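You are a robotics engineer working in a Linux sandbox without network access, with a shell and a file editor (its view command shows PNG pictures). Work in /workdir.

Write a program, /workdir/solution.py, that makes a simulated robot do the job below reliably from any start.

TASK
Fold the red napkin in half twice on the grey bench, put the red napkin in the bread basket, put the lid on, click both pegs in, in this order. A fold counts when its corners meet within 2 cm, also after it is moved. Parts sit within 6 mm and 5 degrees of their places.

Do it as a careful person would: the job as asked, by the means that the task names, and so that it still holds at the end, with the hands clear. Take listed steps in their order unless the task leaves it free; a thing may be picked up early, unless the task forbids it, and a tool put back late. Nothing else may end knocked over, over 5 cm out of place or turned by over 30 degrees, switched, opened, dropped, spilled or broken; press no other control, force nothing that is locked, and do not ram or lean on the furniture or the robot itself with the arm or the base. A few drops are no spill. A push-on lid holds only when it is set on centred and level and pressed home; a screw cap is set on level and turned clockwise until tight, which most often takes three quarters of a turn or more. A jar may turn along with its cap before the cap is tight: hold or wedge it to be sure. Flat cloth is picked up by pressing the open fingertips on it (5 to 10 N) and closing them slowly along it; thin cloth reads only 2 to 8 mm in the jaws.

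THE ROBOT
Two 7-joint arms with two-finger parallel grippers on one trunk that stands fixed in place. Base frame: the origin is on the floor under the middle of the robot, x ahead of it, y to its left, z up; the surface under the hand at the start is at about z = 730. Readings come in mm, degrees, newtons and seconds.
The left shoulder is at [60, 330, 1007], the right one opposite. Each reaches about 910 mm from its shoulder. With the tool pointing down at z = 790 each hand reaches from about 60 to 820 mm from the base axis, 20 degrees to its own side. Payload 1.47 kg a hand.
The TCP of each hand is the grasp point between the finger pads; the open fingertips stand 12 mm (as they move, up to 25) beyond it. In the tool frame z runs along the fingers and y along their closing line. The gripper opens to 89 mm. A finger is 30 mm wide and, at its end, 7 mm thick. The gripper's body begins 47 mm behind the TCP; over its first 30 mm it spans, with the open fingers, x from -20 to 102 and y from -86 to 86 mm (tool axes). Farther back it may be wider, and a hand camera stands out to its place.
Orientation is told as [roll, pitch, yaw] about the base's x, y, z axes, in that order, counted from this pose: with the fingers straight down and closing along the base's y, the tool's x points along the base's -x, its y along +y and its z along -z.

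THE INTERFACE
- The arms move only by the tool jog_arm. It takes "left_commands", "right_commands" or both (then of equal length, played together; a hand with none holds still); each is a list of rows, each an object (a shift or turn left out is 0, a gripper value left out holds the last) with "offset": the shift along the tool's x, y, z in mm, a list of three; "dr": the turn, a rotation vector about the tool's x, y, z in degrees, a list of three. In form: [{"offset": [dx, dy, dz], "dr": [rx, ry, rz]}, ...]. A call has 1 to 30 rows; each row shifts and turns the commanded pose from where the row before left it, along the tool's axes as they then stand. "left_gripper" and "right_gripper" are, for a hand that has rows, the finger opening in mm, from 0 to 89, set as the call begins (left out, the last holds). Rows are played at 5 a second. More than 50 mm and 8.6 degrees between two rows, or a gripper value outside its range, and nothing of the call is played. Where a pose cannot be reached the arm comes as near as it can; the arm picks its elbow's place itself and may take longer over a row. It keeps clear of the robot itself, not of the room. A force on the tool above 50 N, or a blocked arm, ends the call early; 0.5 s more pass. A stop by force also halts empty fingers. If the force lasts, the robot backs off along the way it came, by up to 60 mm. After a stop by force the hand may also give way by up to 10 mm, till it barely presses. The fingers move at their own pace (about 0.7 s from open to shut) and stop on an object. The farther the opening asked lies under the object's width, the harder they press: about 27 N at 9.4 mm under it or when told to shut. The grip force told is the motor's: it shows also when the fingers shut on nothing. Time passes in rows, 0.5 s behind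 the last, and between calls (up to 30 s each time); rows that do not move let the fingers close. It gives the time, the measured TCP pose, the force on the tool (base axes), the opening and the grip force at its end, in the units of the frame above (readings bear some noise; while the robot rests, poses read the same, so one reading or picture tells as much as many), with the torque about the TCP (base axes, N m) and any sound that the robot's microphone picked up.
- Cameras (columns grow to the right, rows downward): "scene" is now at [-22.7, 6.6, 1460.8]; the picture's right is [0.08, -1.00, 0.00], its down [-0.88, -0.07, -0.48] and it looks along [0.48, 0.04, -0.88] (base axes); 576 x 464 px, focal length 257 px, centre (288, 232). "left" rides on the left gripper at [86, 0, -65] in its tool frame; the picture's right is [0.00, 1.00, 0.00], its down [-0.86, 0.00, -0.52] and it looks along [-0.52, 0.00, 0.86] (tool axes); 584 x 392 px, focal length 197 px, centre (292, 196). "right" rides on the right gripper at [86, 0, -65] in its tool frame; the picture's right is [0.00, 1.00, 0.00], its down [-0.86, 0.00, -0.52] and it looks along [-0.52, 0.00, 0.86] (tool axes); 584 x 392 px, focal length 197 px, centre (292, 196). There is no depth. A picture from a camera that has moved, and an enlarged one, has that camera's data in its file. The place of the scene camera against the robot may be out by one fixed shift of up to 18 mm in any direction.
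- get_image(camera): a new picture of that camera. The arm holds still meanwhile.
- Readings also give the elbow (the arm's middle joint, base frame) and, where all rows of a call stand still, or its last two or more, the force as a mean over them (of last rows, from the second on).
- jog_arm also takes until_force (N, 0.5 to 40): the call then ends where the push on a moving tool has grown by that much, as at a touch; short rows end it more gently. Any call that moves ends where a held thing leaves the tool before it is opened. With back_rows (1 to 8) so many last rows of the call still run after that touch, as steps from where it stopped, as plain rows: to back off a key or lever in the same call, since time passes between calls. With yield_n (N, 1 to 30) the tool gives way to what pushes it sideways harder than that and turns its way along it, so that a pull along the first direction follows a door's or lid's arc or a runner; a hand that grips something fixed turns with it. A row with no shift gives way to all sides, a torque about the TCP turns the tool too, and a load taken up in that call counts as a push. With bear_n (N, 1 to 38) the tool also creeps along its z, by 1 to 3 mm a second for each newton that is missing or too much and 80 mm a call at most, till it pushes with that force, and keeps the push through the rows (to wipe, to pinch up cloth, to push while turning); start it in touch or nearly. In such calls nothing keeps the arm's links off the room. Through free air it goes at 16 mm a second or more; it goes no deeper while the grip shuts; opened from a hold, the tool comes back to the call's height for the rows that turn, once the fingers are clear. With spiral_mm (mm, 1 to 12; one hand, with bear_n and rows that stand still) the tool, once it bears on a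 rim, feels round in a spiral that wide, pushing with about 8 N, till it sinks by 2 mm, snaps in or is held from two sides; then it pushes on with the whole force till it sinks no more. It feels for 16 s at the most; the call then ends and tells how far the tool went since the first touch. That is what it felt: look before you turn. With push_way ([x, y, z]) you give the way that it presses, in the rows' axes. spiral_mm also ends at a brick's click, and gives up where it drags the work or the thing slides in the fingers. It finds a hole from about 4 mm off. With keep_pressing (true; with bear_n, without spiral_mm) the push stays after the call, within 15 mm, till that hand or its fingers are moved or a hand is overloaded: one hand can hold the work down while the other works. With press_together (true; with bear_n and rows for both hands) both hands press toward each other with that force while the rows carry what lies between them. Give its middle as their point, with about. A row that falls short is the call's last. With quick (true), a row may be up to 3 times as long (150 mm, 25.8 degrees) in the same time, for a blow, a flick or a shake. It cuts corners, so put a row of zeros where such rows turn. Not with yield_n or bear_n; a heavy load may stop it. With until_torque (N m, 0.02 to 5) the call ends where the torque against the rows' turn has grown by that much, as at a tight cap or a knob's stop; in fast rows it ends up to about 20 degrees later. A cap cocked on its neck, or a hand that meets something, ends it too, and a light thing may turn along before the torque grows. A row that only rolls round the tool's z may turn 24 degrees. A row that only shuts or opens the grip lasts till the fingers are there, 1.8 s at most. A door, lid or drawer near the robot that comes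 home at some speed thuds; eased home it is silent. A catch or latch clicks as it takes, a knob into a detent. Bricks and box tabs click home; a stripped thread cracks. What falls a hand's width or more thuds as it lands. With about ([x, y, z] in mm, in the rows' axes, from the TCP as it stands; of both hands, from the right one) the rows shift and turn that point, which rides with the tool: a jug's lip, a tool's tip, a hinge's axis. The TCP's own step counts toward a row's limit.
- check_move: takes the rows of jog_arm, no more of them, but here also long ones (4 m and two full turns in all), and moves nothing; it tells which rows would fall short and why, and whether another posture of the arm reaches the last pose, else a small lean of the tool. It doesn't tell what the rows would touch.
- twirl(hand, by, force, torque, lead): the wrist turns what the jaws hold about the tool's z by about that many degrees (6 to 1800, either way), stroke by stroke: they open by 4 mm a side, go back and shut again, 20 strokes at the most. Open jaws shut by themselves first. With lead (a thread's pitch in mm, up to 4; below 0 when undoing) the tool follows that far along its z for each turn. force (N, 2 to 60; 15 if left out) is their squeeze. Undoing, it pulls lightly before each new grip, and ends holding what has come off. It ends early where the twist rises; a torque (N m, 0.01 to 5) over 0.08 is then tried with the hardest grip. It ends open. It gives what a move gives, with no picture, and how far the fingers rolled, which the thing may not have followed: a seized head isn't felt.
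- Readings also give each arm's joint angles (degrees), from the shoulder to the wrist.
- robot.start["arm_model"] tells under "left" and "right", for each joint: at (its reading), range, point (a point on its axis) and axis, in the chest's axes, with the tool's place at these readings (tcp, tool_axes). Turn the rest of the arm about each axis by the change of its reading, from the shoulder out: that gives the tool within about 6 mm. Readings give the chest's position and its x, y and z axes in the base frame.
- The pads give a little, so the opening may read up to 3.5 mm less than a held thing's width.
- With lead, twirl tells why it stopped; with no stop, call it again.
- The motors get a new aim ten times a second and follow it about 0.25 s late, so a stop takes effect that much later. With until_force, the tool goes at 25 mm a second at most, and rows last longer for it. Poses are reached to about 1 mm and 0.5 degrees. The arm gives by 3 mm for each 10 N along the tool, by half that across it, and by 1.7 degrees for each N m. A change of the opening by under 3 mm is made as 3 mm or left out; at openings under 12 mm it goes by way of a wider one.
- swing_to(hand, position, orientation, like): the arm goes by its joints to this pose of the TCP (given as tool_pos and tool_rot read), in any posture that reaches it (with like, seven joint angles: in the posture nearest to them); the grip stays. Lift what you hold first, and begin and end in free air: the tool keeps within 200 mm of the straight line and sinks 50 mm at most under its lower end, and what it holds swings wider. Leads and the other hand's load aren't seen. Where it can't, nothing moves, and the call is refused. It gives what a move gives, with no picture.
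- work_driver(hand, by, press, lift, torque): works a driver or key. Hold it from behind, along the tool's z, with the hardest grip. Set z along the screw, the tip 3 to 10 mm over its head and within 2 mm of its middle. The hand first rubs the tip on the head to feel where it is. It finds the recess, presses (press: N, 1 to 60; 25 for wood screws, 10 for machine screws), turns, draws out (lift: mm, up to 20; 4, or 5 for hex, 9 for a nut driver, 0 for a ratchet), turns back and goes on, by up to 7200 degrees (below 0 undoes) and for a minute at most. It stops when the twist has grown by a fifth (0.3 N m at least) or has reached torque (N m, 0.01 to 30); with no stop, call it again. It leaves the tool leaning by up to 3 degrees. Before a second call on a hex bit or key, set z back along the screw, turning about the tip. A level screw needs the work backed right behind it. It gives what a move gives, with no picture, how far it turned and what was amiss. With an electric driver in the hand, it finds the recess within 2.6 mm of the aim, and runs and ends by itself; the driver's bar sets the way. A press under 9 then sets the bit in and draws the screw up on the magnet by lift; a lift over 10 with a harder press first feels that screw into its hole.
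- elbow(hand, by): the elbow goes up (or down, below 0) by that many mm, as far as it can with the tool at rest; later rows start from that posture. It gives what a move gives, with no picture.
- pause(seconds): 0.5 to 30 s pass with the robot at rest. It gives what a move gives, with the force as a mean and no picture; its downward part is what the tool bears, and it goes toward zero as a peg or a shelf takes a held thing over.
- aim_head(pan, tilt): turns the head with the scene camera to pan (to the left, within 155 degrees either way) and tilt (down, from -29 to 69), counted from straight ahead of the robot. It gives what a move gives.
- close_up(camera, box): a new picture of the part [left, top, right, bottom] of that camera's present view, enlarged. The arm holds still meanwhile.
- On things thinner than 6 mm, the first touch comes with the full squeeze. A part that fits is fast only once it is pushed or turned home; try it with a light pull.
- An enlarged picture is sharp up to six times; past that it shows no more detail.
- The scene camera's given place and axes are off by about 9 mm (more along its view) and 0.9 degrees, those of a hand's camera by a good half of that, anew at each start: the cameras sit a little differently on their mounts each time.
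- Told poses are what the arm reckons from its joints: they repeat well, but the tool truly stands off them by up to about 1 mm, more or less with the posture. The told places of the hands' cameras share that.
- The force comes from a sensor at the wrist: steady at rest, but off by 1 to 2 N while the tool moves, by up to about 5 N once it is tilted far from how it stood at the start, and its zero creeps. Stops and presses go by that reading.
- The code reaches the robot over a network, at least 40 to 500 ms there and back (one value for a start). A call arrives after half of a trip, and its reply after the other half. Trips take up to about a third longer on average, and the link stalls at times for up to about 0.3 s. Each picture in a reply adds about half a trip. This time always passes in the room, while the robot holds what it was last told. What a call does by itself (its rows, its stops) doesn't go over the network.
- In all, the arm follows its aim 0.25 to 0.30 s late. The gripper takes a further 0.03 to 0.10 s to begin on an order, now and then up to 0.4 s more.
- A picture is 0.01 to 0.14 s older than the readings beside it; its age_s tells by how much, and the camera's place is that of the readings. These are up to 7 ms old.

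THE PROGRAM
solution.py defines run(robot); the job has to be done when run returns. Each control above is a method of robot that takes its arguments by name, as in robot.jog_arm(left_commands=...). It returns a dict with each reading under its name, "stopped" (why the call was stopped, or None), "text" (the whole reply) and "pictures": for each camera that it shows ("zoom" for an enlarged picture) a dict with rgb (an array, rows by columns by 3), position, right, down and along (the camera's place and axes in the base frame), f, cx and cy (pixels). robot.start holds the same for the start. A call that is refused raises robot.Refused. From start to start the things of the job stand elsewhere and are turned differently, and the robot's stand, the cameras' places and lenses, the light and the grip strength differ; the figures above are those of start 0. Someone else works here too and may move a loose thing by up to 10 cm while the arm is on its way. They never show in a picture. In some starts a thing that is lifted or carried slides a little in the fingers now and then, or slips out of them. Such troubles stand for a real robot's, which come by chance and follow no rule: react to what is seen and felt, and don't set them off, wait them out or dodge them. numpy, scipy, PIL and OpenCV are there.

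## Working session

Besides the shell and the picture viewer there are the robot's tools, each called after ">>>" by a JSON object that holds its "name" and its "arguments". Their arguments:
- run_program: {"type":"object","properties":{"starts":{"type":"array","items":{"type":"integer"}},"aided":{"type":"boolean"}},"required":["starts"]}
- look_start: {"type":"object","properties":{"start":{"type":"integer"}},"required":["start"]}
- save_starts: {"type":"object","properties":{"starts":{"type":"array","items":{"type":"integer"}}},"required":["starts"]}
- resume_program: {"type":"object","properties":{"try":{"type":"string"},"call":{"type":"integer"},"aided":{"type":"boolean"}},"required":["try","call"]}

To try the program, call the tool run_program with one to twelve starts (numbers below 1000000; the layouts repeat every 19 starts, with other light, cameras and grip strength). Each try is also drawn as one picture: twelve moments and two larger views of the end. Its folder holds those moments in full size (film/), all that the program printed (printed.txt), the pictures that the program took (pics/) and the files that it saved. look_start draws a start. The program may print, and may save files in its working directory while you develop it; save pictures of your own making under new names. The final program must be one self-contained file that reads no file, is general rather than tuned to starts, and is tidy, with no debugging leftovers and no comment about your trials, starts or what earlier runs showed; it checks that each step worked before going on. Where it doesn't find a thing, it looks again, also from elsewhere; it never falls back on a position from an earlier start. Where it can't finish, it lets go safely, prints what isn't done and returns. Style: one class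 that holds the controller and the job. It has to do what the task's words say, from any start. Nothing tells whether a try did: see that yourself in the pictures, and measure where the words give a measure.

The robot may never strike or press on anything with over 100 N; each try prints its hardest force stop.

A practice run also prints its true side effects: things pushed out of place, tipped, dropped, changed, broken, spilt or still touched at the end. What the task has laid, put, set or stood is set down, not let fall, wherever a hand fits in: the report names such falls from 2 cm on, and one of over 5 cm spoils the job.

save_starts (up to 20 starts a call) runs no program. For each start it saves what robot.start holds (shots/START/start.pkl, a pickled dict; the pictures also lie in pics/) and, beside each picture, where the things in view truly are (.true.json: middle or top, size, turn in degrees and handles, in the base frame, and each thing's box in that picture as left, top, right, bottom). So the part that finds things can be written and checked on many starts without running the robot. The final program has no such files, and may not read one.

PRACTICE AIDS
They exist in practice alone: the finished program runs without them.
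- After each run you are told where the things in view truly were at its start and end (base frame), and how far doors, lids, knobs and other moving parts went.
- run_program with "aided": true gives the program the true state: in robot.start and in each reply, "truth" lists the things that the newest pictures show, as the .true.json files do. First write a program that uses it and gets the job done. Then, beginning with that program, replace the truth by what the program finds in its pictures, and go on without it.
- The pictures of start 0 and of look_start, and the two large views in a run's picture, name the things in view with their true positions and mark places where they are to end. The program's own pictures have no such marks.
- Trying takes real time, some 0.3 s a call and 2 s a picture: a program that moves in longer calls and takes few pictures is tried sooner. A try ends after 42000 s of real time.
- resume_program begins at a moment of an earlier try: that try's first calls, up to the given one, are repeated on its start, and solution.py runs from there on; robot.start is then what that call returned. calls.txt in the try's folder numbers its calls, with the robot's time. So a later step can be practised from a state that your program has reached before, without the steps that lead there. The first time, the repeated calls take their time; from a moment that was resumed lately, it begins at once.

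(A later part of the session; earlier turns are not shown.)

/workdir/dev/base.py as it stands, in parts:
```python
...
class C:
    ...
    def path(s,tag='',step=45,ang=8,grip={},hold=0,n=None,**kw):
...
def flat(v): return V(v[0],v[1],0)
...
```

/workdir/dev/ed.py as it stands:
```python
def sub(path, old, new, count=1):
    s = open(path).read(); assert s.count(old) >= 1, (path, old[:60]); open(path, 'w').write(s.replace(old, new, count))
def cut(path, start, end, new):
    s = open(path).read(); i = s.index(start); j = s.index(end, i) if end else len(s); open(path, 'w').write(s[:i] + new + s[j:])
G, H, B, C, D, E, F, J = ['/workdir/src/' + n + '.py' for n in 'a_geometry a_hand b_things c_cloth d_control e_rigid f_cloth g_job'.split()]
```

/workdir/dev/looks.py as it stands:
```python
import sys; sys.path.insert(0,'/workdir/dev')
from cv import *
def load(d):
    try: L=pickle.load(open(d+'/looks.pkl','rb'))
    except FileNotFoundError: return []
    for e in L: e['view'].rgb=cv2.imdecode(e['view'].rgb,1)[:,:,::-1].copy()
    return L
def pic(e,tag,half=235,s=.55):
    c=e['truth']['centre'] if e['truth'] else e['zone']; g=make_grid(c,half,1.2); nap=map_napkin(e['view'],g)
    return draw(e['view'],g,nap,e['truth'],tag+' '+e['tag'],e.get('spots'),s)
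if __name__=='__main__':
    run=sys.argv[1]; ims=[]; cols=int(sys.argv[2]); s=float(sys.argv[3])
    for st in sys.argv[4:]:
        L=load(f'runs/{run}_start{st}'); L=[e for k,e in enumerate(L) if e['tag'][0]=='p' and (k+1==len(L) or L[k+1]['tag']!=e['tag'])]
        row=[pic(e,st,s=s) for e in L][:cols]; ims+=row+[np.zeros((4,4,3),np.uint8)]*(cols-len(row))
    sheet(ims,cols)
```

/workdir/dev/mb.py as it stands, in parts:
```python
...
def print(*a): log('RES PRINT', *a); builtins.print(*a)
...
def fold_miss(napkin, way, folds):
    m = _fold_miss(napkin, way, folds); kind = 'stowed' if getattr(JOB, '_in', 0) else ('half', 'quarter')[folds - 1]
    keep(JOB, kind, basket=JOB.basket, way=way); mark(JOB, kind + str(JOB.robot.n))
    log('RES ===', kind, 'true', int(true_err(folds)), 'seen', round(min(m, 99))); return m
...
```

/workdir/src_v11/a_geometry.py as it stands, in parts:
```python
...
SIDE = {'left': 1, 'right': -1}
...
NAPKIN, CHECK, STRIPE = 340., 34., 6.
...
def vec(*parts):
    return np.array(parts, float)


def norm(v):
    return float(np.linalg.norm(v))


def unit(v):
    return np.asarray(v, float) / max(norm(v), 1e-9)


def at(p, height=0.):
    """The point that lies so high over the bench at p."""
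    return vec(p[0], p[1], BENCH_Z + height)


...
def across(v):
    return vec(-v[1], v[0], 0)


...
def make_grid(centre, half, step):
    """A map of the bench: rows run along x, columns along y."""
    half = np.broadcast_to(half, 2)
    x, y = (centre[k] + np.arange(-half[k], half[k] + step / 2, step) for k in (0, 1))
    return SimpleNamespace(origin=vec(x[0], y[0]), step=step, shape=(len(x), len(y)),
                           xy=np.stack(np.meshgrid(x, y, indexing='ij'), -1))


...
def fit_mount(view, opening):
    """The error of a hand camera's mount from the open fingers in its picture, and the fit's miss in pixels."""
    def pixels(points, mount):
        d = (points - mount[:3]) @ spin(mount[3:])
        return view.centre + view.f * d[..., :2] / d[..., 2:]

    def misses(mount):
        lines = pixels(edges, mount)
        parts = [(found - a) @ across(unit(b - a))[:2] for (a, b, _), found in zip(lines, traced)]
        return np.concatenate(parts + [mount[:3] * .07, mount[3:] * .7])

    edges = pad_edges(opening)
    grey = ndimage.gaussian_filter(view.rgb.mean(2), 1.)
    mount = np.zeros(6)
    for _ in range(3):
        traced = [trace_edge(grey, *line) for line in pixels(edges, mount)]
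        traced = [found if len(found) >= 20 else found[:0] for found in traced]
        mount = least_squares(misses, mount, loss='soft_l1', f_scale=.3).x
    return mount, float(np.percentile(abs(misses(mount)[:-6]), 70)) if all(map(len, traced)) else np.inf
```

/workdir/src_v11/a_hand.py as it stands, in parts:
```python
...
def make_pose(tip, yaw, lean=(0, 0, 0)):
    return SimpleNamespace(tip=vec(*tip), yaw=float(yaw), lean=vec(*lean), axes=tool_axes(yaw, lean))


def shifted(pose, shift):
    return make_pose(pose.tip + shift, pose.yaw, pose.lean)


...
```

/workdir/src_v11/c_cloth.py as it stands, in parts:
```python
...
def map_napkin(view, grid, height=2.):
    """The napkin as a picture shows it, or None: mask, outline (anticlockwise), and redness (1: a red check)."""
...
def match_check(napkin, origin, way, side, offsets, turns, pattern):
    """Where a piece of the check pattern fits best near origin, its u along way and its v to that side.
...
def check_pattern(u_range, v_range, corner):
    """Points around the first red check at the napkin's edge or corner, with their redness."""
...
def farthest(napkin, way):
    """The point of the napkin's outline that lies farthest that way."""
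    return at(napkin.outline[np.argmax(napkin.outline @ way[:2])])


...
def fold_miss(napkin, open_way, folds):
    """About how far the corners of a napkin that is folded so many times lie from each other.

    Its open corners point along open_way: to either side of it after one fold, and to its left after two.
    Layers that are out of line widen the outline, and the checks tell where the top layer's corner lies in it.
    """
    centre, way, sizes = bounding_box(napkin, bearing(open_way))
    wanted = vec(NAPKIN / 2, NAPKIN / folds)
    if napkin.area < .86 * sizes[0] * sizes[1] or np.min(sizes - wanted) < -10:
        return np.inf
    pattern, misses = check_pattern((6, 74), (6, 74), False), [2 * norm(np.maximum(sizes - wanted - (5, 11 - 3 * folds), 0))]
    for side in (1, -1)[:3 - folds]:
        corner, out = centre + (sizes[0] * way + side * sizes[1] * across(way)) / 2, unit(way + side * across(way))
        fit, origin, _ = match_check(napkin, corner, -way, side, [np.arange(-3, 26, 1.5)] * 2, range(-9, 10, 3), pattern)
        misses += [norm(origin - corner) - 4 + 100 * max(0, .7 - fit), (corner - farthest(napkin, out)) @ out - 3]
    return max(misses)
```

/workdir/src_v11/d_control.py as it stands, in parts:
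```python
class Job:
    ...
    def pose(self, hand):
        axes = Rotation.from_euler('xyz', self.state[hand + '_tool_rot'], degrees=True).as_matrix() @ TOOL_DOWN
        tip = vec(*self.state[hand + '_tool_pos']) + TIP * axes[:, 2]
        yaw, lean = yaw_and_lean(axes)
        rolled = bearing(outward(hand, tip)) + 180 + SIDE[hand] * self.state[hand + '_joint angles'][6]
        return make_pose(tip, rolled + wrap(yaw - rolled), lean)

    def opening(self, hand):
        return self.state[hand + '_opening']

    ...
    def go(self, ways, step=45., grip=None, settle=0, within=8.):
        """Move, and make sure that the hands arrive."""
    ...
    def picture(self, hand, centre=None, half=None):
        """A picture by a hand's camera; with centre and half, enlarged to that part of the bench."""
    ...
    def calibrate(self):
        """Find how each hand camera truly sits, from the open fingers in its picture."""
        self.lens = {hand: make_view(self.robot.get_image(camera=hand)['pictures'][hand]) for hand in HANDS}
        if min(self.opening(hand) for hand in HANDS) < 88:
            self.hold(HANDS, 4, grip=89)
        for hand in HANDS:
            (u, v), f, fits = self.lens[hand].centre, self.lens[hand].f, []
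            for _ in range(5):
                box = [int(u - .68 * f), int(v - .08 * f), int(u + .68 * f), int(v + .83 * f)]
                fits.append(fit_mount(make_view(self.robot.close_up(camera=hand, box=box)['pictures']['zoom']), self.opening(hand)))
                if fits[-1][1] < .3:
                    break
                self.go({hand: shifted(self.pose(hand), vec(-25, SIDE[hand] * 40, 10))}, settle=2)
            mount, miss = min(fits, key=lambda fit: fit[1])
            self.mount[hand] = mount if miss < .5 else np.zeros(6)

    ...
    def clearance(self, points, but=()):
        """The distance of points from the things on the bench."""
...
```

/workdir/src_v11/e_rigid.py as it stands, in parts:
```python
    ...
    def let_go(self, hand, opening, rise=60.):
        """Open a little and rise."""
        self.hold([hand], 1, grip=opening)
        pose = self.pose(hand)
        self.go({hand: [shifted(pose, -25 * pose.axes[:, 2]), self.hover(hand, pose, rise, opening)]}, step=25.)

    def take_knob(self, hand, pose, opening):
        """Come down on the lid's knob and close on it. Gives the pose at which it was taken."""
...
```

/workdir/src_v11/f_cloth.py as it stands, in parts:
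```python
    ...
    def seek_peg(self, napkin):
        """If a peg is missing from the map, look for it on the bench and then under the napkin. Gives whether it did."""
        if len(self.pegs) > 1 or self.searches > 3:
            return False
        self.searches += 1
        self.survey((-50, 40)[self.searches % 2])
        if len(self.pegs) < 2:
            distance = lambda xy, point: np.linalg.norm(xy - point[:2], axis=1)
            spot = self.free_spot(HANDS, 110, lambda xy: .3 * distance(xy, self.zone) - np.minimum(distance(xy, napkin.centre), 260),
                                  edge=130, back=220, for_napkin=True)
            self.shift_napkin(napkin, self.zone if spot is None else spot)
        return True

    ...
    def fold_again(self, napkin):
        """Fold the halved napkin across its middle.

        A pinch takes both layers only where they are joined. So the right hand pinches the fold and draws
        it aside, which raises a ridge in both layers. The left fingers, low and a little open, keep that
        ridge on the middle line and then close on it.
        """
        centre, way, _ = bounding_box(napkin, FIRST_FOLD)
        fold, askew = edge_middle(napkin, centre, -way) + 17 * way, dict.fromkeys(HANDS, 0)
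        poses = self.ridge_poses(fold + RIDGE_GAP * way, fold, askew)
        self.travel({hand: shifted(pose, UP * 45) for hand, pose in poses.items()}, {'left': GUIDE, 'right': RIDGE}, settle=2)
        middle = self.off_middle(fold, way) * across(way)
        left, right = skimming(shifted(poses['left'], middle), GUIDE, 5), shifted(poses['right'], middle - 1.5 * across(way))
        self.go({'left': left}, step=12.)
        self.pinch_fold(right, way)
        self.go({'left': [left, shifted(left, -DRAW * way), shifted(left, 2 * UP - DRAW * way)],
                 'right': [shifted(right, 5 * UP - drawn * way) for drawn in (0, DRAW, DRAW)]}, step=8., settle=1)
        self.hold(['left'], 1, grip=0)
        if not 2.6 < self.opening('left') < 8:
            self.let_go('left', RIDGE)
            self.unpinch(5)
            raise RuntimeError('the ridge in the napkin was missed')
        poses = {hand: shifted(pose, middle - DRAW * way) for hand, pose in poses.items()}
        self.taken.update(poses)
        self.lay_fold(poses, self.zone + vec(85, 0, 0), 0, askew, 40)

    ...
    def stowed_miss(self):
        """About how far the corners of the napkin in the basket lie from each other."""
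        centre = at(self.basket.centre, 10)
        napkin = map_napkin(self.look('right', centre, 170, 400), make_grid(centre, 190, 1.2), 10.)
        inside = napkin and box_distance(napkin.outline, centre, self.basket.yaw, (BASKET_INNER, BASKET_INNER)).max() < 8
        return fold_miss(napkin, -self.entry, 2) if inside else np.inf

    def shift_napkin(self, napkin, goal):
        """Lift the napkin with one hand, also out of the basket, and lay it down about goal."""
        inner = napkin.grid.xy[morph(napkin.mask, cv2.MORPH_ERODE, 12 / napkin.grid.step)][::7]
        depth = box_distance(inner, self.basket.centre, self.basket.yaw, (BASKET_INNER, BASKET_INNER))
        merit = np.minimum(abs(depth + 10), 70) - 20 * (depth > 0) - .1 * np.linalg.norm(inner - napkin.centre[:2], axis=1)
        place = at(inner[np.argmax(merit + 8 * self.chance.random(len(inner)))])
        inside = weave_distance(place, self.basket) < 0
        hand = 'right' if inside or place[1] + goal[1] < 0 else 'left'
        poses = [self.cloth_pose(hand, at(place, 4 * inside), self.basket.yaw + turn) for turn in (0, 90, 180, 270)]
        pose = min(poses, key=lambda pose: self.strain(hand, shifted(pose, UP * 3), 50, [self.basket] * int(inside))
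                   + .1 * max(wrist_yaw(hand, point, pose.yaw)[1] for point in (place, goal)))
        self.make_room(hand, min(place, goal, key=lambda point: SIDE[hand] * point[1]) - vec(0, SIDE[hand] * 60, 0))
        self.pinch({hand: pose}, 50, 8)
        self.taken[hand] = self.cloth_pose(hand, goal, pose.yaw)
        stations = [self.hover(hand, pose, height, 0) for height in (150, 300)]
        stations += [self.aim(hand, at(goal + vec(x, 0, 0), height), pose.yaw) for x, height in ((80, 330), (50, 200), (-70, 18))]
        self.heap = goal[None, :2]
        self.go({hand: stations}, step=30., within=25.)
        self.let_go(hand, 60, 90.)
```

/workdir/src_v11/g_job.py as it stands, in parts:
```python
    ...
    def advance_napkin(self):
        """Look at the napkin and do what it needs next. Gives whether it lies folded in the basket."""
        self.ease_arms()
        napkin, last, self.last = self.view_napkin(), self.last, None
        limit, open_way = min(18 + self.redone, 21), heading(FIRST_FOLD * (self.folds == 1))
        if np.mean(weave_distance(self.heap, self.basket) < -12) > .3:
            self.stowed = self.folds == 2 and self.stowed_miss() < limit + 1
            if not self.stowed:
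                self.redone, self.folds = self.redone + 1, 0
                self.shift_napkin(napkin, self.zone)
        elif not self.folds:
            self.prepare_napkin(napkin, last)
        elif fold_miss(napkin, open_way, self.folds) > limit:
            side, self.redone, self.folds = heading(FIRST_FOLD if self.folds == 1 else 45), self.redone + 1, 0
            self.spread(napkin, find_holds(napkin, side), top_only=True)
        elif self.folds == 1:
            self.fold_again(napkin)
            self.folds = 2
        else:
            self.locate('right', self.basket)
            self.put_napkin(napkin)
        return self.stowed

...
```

View /workdir/view/m.png

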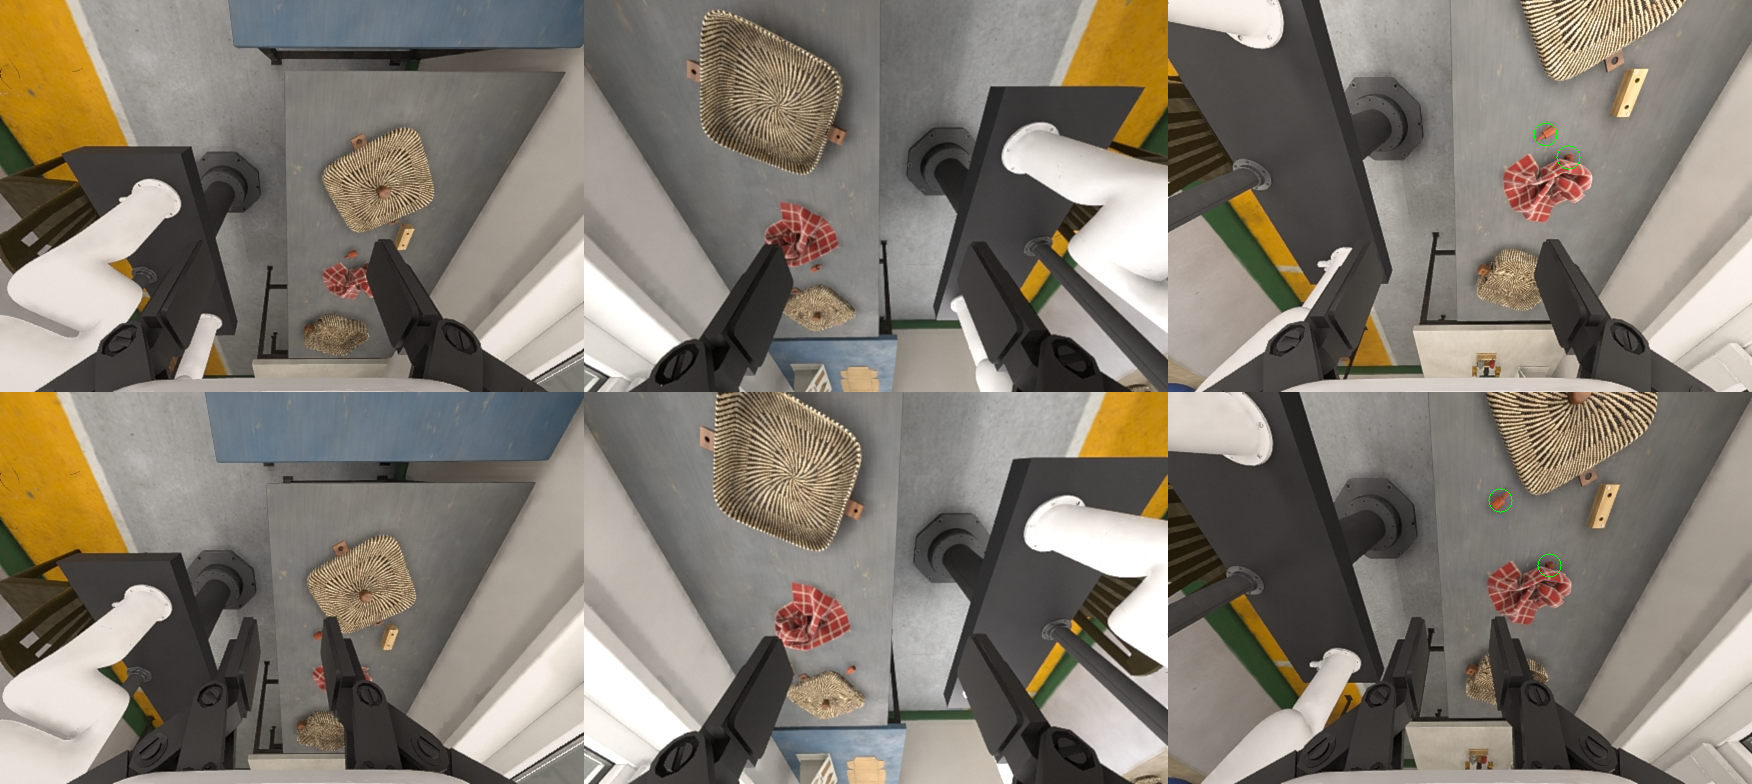

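```bash
cd /workdir; cat > /tmp/e3.py <<'EOF'
import sys; sys.path.insert(0, '/workdir/dev')
from ed import *
# calibration
sub(G, '''    """The error of a hand camera's mount from the open fingers in its picture, and the fit's miss in pixels."""''',
       '''    """The error of a hand camera's mount from the open fingers in its picture.

    Also gives the fit's miss in pixels, to which each edge that does not show adds one.
    """''')
sub(G, "    return mount, float(np.percentile(abs(misses(mount)[:-6]), 70)) if all(map(len, traced)) else np.inf",
       "    hidden = sum(not len(found) for found in traced)\n    return mount, hidden + (float(np.percentile(abs(misses(mount)[:-6]), 70)) if hidden < 2 else 0)")
sub(D, '''                self.go({hand: shifted(self.pose(hand), vec(-25, SIDE[hand] * 40, 10))}, settle=2)
            mount, miss = min(fits, key=lambda fit: fit[1])
            self.mount[hand] = mount if miss < .5 else np.zeros(6)''', '''                pose = self.pose(hand)
                self.go({hand: make_pose(pose.tip + (-10, SIDE[hand] * 35, 10), pose.yaw + SIDE[hand] * 40)}, settle=2)
            mount, miss = min(fits, key=lambda fit: fit[1])
            self.mount[hand] = mount if miss < 1.5 and miss % 1 < .5 else np.zeros(6)''')
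sub(D, "for _ in range(5):\n                box", "for _ in range(7):\n                box")
sub(D, '''"""Find how each hand camera truly sits, from the open fingers in its picture."""''', '''"""Find how each hand camera truly sits, from the open fingers in its picture; the hand rolls till they show well."""''')
# ridge
sub(F, "if not 2.6 < self.opening('left') < 8:", "if not 2.45 < self.opening('left') < 8:")
# hidden peg
sub(F, "        if len(self.pegs) < 2:\n            distance", "        if sum(peg.whole for peg in self.pegs) < 2:\n            distance")
sub(F, '''        place = at(inner[np.argmax(merit + 8 * self.chance.random(len(inner)))])''', '''        merit += np.minimum(self.clearance(inner, [self.basket]), 50) + 8 * self.chance.random(len(inner))
        place = at(inner[np.argmax(merit)])''')
# the check of the folds
cut(C, "    pattern, misses = check_pattern((6, 74)", None, '''    pattern, crossing = check_pattern((6, 74), (6, 74), False), check_pattern((8, 54), (8, 54), False)
    misses, turns = [2 * norm(np.maximum(sizes - wanted - (5, 11 - 3 * folds), 0))], range(-9, 10, 3)
    for side in (1, -1)[:3 - folds]:
        corner, out = centre + (sizes[0] * way + side * sizes[1] * across(way)) / 2, unit(way + side * across(way))
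        fit, origin, inward = match_check(napkin, corner, -way, side, [np.arange(-3, 26, 1.5)] * 2, turns, pattern)
        hem = [match_check(napkin, origin + k * CHECK * side * across(inward), inward, side, [np.arange(-9, 9.1, 1.5)] * 2, turns, crossing)[0]
               for k in range(4)]
        if fit < .86 or min(hem) < .8:
            return np.inf
        misses += [norm(origin - corner) - 4, (corner - farthest(napkin, out)) @ out - 3]
    return max(misses)
''')
sub(C, "and the checks tell where the top layer's corner lies in it.\n", "and the checks tell where the top layer's corner lies in it\n    and whether its open edge lies flat.\n")
sub(J, "self.stowed_miss() < limit + 1", "self.stowed_miss() < limit - 3")
EOF
python3 /tmp/e3.py; cat > dev/t50.py <<'EOF'
import sys; sys.path.insert(0,'/workdir/dev')
from looks import *
D=pickle.load(open('dev/folded.pkl','rb')); R={}
for e in D:
    e['view'].rgb=cv2.imdecode(e['view'].rgb,1)[:,:,::-1].copy()
    st=e['tag']=='stowed'; folds=1 if e['tag']=='half' else 2
    nap=map_napkin(e['view'],make_grid(at(e['truth']['centre']),(290,250),1.2),10. if st else 2.)
    Q=np.array(e['truth']['own_corners']); M=spatial.distance.squareform(spatial.distance.pdist(Q)); true=np.sort(M,1)[:,1].max() if folds==1 else M.max()
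    if 'way' not in e: continue
    R.setdefault(e['tag'],[]).append((int(true),int(min(99,fold_miss(nap,e['way'],folds))),e['name']))
for t,L in R.items(): print(t,' '.join('%d/%d'%(a,b)+('('+n+')' if (a<20)!=(b<(15 if t=='stowed' else 18)) else '') for a,b,n in sorted(L)))
EOF
python3 dev/t50.py
```

```text
half 2/6 2/6 3/5 3/6 3/99(130_94) 4/3 4/3 4/4 4/6 4/7 4/8 4/8 4/9 4/99(116_58) 5/4 5/4 5/5 5/6 5/6 5/8 5/14 6/5 6/6 6/8 6/8 6/8 6/9 6/99(118_74) 7/4 7/5 7/5 7/6 7/6 7/6 7/7 7/7 7/7 7/8 8/4 8/6 8/7 8/8 8/11 9/6 9/6 9/7 9/8 9/8 9/9 9/15 9/99(117_44) 10/6 10/7 10/8 10/11 11/8 11/10 11/99(112_41) 11/99(117_47) 12/6 12/99(117_47) 13/7 13/8 13/9 13/9 13/10 13/10 13/10 13/14 13/99(112_48) 14/5 14/11 14/13 15/99(112_40) 15/99(130_94) 16/6 16/99(130_94) 17/10 18/6 18/17 19/10 19/15 21/8(116_63) 21/10(112_41) 23/9(130_102) 24/99 25/7(112_41) 27/4(118_79) 30/99 34/8(116_61)
quarter 7/4 8/5 8/5 8/6 8/7 8/7 9/5 9/9 9/10 10/6 10/7 10/7 10/8 10/8 10/8 10/10 10/11 10/11 11/5 11/8 11/11 12/7 12/9 12/11 13/5 13/7 13/7 13/8 13/11 13/14 14/5 14/5 14/8 14/8 14/8 15/6 15/7 15/8 15/8 15/16 16/6 16/6 16/8 16/14 16/15 17/11 17/13 17/13 17/16 18/13 18/17 18/17 19/9 19/14 20/14(118_78) 20/16(117_41) 21/8(130_102) 21/13(117_41) 21/16(117_41) 24/26 25/16(116_62) 26/26 27/11(112_41) 30/10(116_61) 30/24 31/16(116_61) 31/18 32/26 35/4(116_61) 37/8(130_96) 38/32 51/48 60/99 61/99 67/99 67/99 121/99 122/99 129/99
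stowed 6/5 6/11 7/3 8/3 8/8 9/4 9/5 9/6 9/8 9/8 10/5 10/5 10/6 10/10 10/11 10/13 11/4 11/9 13/6 16/4 16/6 16/12 17/8 18/14 19/14 20/14(130_93) 31/11(116_60) 32/99 33/99 37/99 50/99 69/99
```

```bash
cd /workdir; ls; wc -l src/*.py; cat src/a_geometry.py src/a_hand.py
```

```text
build.sh
dev
lay.py
lg.sh
mont.py
pics
res.sh
runs
shots
show.sh
sl.sh
solution.py
src
src_v1
src_v10
src_v11
src_v2
src_v3
src_v4
src_v5
src_v6
src_v7
src_v8
src_v9
start0
view
   223 src/a_geometry.py
    79 src/a_hand.py
   137 src/b_things.py
   257 src/c_cloth.py
   347 src/d_control.py
   281 src/e_rigid.py
   435 src/f_cloth.py
   134 src/g_job.py
  1893 total
"""Fold the napkin twice, lay it in the bread basket, put the lid on and click both pegs in."""
from types import SimpleNamespace

import cv2
import numpy as np
from scipy import ndimage, spatial
from scipy.optimize import least_squares
from scipy.spatial.transform import Rotation

# The robot (mm). Hand poses are those of the tip of the closed fingers.
HANDS = ('left', 'right')
SIDE = {'left': 1, 'right': -1}
SHOULDER = {'left': np.array([60., 330, 1007]), 'right': np.array([60., -330, 1007])}
TIP = 25.
ARM_REACH, ARM_SPAN, WRIST_BACK, WRIST_ASIDE = 634., 405., 272., 76.
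TOOL_DOWN = np.diag([-1., 1, -1])
CAMERA_PLACE = np.array([86.4, 0, -89.7])
CAMERA_AXES = np.array([[0, -.8562, -.5166], [1, 0, 0], [0, -.5166, .8562]])
CAMERA_TILT = 31.1
PAD_HALF, PAD_SHORT = 15., 13.
BEND = .45
FREE_ROWS = 0.15
UP = np.array([0., 0, 1])

# The bench and the things on it (mm).
BENCH_Z, BENCH_DEPTH, BENCH_HALF = 730., 600., 640.
SILL_OUT, SILL_LOW = 32., 905.
HOLE_OUT, BASKET_HOLE, LID_HOLE, BASKET_INNER = 145., 4.5, 6.7, 110.
BLOCK_TOP, TAB_TOP, LID_TOP, KNOB_MIDDLE, RACK_TOP = 34., 5., 59., 44., 25.
PEG_RADIUS, PEG_LENGTH, PEG_TOP = 10.5, 46., 66.5
KNOB_GRIP, PIN_GRIP, HEAD_GRIP = 34., 19., 14.
NAPKIN, CHECK, STRIPE = 340., 34., 6.
FIRST_FOLD, RIDGE, GUIDE, DRAW, RIDGE_GAP, SCOOP, STACK = 60., 47., 22., 22., 128., 33., 2.3


# ---------------------------------------------------------------- geometry

def vec(*parts):
    return np.array(parts, float)


def norm(v):
    return float(np.linalg.norm(v))


def unit(v):
    return np.asarray(v, float) / max(norm(v), 1e-9)


def at(p, height=0.):
    """The point that lies so high over the bench at p."""
    return vec(p[0], p[1], BENCH_Z + height)


def heading(degrees):
    return vec(np.cos(np.radians(degrees)), np.sin(np.radians(degrees)), 0)


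def bearing(v):
    return float(np.degrees(np.arctan2(v[1], v[0])))


def across(v):
    return vec(-v[1], v[0], 0)


def wrap(degrees, period=360.):
    return (degrees + period / 2) % period - period / 2


def spin(degrees):
    """The matrix of a rotation vector given in degrees."""
    return Rotation.from_rotvec(np.radians(degrees)).as_matrix()


def tool_axes(yaw, lean=(0, 0, 0)):
    """Tool axes for a yaw and a lean; the lean is the way, in degrees, that the fingers point."""
    return spin(-across(lean)) @ spin(UP * yaw) @ TOOL_DOWN


def yaw_and_lean(axes):
    z = axes[:, 2]
    lean = unit(vec(z[0], z[1], 0)) * np.degrees(np.arccos(np.clip(-z[2], -1, 1)))
    return bearing(-(spin(across(lean)) @ axes)[:, 0]), lean


def tip_rise(opening):
    """How far the fingertips draw back as the jaws open."""
    return 55 * (1 - np.sqrt(1 - (max(opening / 2 - 8.5, 0) / 55) ** 2))


# ---------------------------------------------------------------- pictures

def make_view(picture, mount=None):
    """A picture with its camera, corrected by the mount error (shift and turn, camera axes)."""
    axes = np.column_stack([picture[k] for k in ('right', 'down', 'along')]).astype(float)
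    place = np.array(picture['position'], float)
    if mount is not None:
        place, axes = place + axes @ mount[:3], axes @ spin(mount[3:])
    return SimpleNamespace(rgb=np.asarray(picture['rgb']), place=place, axes=axes, f=picture['f'],
                           centre=vec(picture['cx'], picture['cy']))


def project(view, points):
    d = (np.asarray(points, float) - view.place) @ view.axes
    return view.centre + view.f * d[..., :2] / np.maximum(d[..., 2:], 1e-6)


def lift_to(view, point, height):
    """Where the sight line through a point meets the level so high over the bench."""
    ray = np.asarray(point, float) - view.place
    return view.place + ray * (BENCH_Z + height - view.place[2]) / ray[..., 2:]


def meeting_point(views, points):
    """Where the sight lines of some views, each through its point, come nearest to each other."""
    rays = [unit(point - view.place) for view, point in zip(views, points)]
    planes = [np.eye(3) - np.outer(ray, ray) for ray in rays]
    return np.linalg.solve(sum(planes), sum(plane @ view.place for plane, view in zip(planes, views)))


def make_grid(centre, half, step):
    """A map of the bench: rows run along x, columns along y."""
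    half = np.broadcast_to(half, 2)
    x, y = (centre[k] + np.arange(-half[k], half[k] + step / 2, step) for k in (0, 1))
    return SimpleNamespace(origin=vec(x[0], y[0]), step=step, shape=(len(x), len(y)),
                           xy=np.stack(np.meshgrid(x, y, indexing='ij'), -1))


def cells(grid, points):
    """Row and column of points on a map."""
    return (np.asarray(points, float)[..., :2] - grid.origin) / grid.step


def sample(grid, image, points, order=1):
    return ndimage.map_coordinates(image, np.moveaxis(cells(grid, points), -1, 0), order=order, mode='nearest')


def top_view(view, grid, height=0.):
    """The picture laid on a level, and the part of that map that it shows clear of the fingers."""
    z = np.broadcast_to(BENCH_Z + np.asarray(height, float), grid.shape)
    uv = project(view, np.dstack([grid.xy, z]))
    rows, columns = view.rgb.shape[:2]
    seen = ((uv[..., 0] > 1) & (uv[..., 0] < columns - 1) & (uv[..., 1] > 1)
            & (uv[..., 1] < min(rows - 1, view.centre[1] + FREE_ROWS * view.f)))
    uv = np.clip(uv - .5, -9, 9999).astype(np.float32)
    return cv2.remap(view.rgb, uv[..., 0], uv[..., 1], cv2.INTER_LINEAR).astype(np.float32), seen


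def disc(radius):
    size = 2 * max(int(round(radius)), 1) + 1
    return cv2.getStructuringElement(cv2.MORPH_ELLIPSE, (size, size))


def morph(mask, operation, radius):
    return cv2.morphologyEx(mask.astype(np.uint8), operation, disc(radius)) > 0


def blobs(mask):
    """The connected parts of a mask, largest first."""
    labels, count = ndimage.label(mask)
    sizes = np.bincount(labels.ravel())[1:]
    return [labels == k + 1 for k in np.argsort(-sizes)[:min(count, 25)]]


def pad_edges(opening):
    """The far edge and the end of each finger pad, with a point on the pad (camera axes)."""
    edges = []
    for y in (-opening / 2, opening / 2):
        middle = (0, y, -PAD_SHORT - 20)
        edges.append([(-PAD_HALF, y, -PAD_SHORT - 5), (-PAD_HALF, y, -PAD_SHORT - 36), middle])
        edges.append([(4 - PAD_HALF, y, -PAD_SHORT), (PAD_HALF - 4, y, -PAD_SHORT), middle])
    return (np.array(edges) - CAMERA_PLACE) @ CAMERA_AXES


def trace_edge(grey, start, end, inside):
    """Points of the straight outline of a dark pad that runs near the line from start to end."""
    normal = across(unit(end - start))[:2]
    normal *= -np.sign(normal @ (inside - start))
    along, offsets = np.linspace(0, 1, 41), np.arange(-60, 60.1, .5)
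    points = start + along[:, None, None] * (end - start) + offsets[None, :, None] * normal
    profile = ndimage.map_coordinates(grey, [points[..., 1] - .5, points[..., 0] - .5], order=1, mode='nearest')
    slope = np.gradient(profile, axis=1)
    plain = np.roll(ndimage.maximum_filter1d(abs(slope), 24, axis=1), 22, axis=1) < 1.5
    votes = np.clip(slope / (profile + 12), 0, .03) * plain
    best, track = -1, None
    for slant in range(-20, 21):
        shifts = np.round((along - .5) * slant).astype(int)
        score = ndimage.gaussian_filter(np.mean([np.roll(v, -s) for v, s in zip(votes, shifts)], 0), 1.)[16:-16]
        if score.max() > best:
            best, track = score.max(), 16 + score.argmax() + shifts
    found = []
    for row, guess in enumerate(track):
        k = guess - 4 + slope[row, guess - 4:guess + 5].argmax()
        before, peak, after = slope[row, k - 1:k + 2]
        if peak > max(.5, before, after):
            found.append(points[row, k] + normal * .25 * (before - after) / (before - 2 * peak + after))
    return np.reshape(found, (-1, 2))


def fit_mount(view, opening):
    """The error of a hand camera's mount from the open fingers in its picture.

    Also gives the fit's miss in pixels, to which each edge that does not show adds one.
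    """
    def pixels(points, mount):
        d = (points - mount[:3]) @ spin(mount[3:])
        return view.centre + view.f * d[..., :2] / d[..., 2:]

    def misses(mount):
        lines = pixels(edges, mount)
        parts = [(found - a) @ across(unit(b - a))[:2] for (a, b, _), found in zip(lines, traced)]
        return np.concatenate(parts + [mount[:3] * .07, mount[3:] * .7])

    edges = pad_edges(opening)
    grey = ndimage.gaussian_filter(view.rgb.mean(2), 1.)
    mount = np.zeros(6)
    for _ in range(3):
        traced = [trace_edge(grey, *line) for line in pixels(edges, mount)]
        traced = [found if len(found) >= 20 else found[:0] for found in traced]
        mount = least_squares(misses, mount, loss='soft_l1', f_scale=.3).x
    hidden = sum(not len(found) for found in traced)
    return mount, hidden + (float(np.percentile(abs(misses(mount)[:-6]), 70)) if hidden < 2 else 0)


# ---------------------------------------------------------------- the hand's shape and reach

def make_pose(tip, yaw, lean=(0, 0, 0)):
    return SimpleNamespace(tip=vec(*tip), yaw=float(yaw), lean=vec(*lean), axes=tool_axes(yaw, lean))


def shifted(pose, shift):
    return make_pose(pose.tip + shift, pose.yaw, pose.lean)


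def between(a, b, share):
    return make_pose(a.tip + share * (b.tip - a.tip), a.yaw + share * (b.yaw - a.yaw), a.lean + share * (b.lean - a.lean))


def outward(hand, point):
    return unit(at(point) - at(SHOULDER[hand]))


def hand_for(point):
    return 'left' if point[1] > -70 else 'right'


def wrist_yaw(hand, point, yaw):
    """The same yaw, counted the way that the wrist can roll to it, and its distance from mid range."""
    middle = bearing(outward(hand, point)) + 180
    return middle + wrap(yaw - middle), abs(wrap(yaw - middle))


def overreach(hand, pose):
    """How far beyond the arm's reach a pose lies (below 0: within)."""
    z, arm = pose.axes[:, 2], pose.tip - SHOULDER[hand]
    return norm(arm - WRIST_BACK * z - WRIST_ASIDE * unit(arm - z * (arm @ z))) - ARM_REACH


def cramp(hand, pose):
    """By how much a pose lies too near to the shoulder (below 0: not)."""
    return -overreach(hand, pose) - ARM_SPAN


def lean_apart(gap):
    """By how many degrees two hands lean away from each other when their tips are so near."""
    return float(np.clip(.25 * (185 - gap), 0, 20))


def fingertips(pose, opening):
    """The corners of both fingertips."""
    corners = [(x, side * y, -tip_rise(opening)) for x in (-PAD_HALF, PAD_HALF) for side in (-1, 1)
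               for y in (opening / 2, opening / 2 + 7)]
    return pose.tip + np.array(corners) @ pose.axes.T


def skimming(pose, opening, gap):
    """The pose raised till its lowest fingertip is so far over the level of its tip."""
    return shifted(pose, UP * (gap + pose.tip[2] - fingertips(pose, opening)[:, 2].min()))


def hull(pose, opening):
    """Points on the outside of a hand; the first eight are the fingertips."""
    links = [(x, side * (52 + .39 * opening) * share, z) for x in (-12, 12) for side in (-1, 1)
             for z, share in ((-45, .66), (-70, 1))]
    palm = [(x, y, z) for x in (-24, 34) for y in (-50, 50) for z in range(-72, -180, -25)]
    camera = [(x, y, z) for x, z in ((85, -88), (111, -110), (98, -126)) for y in (-16, 16)]
    box = [(-56, y, z) for y in (-19, 19) for z in (-105, -126, -147)]
    wrist = [(*((56 if z == -190 else 40) * heading(a)[:2]), z) for a in range(0, 360, 45) for z in range(-190, -330, -22)]
    return np.vstack([fingertips(pose, opening), pose.tip + np.array(links + palm + camera + box + wrist) @ pose.axes.T])


def box_distance(points, centre, yaw, half, rounding=0.):
    """The distance of points from a box that lies on the bench (below 0: inside)."""
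    d = (np.asarray(points, float)[..., :2] - centre[:2]) @ np.column_stack([heading(yaw), heading(yaw + 90)])[:2]
    q = abs(d) - vec(*half) + rounding
    return np.linalg.norm(np.maximum(q, 0), axis=-1) + np.minimum(q.max(-1), 0) - rounding


def weave_distance(points, thing):
    return np.minimum(box_distance(points, thing.centre, thing.yaw, (thing.half, thing.half), 35),
                      box_distance(points, thing.centre, thing.yaw, (HOLE_OUT + 14, 17)))
```

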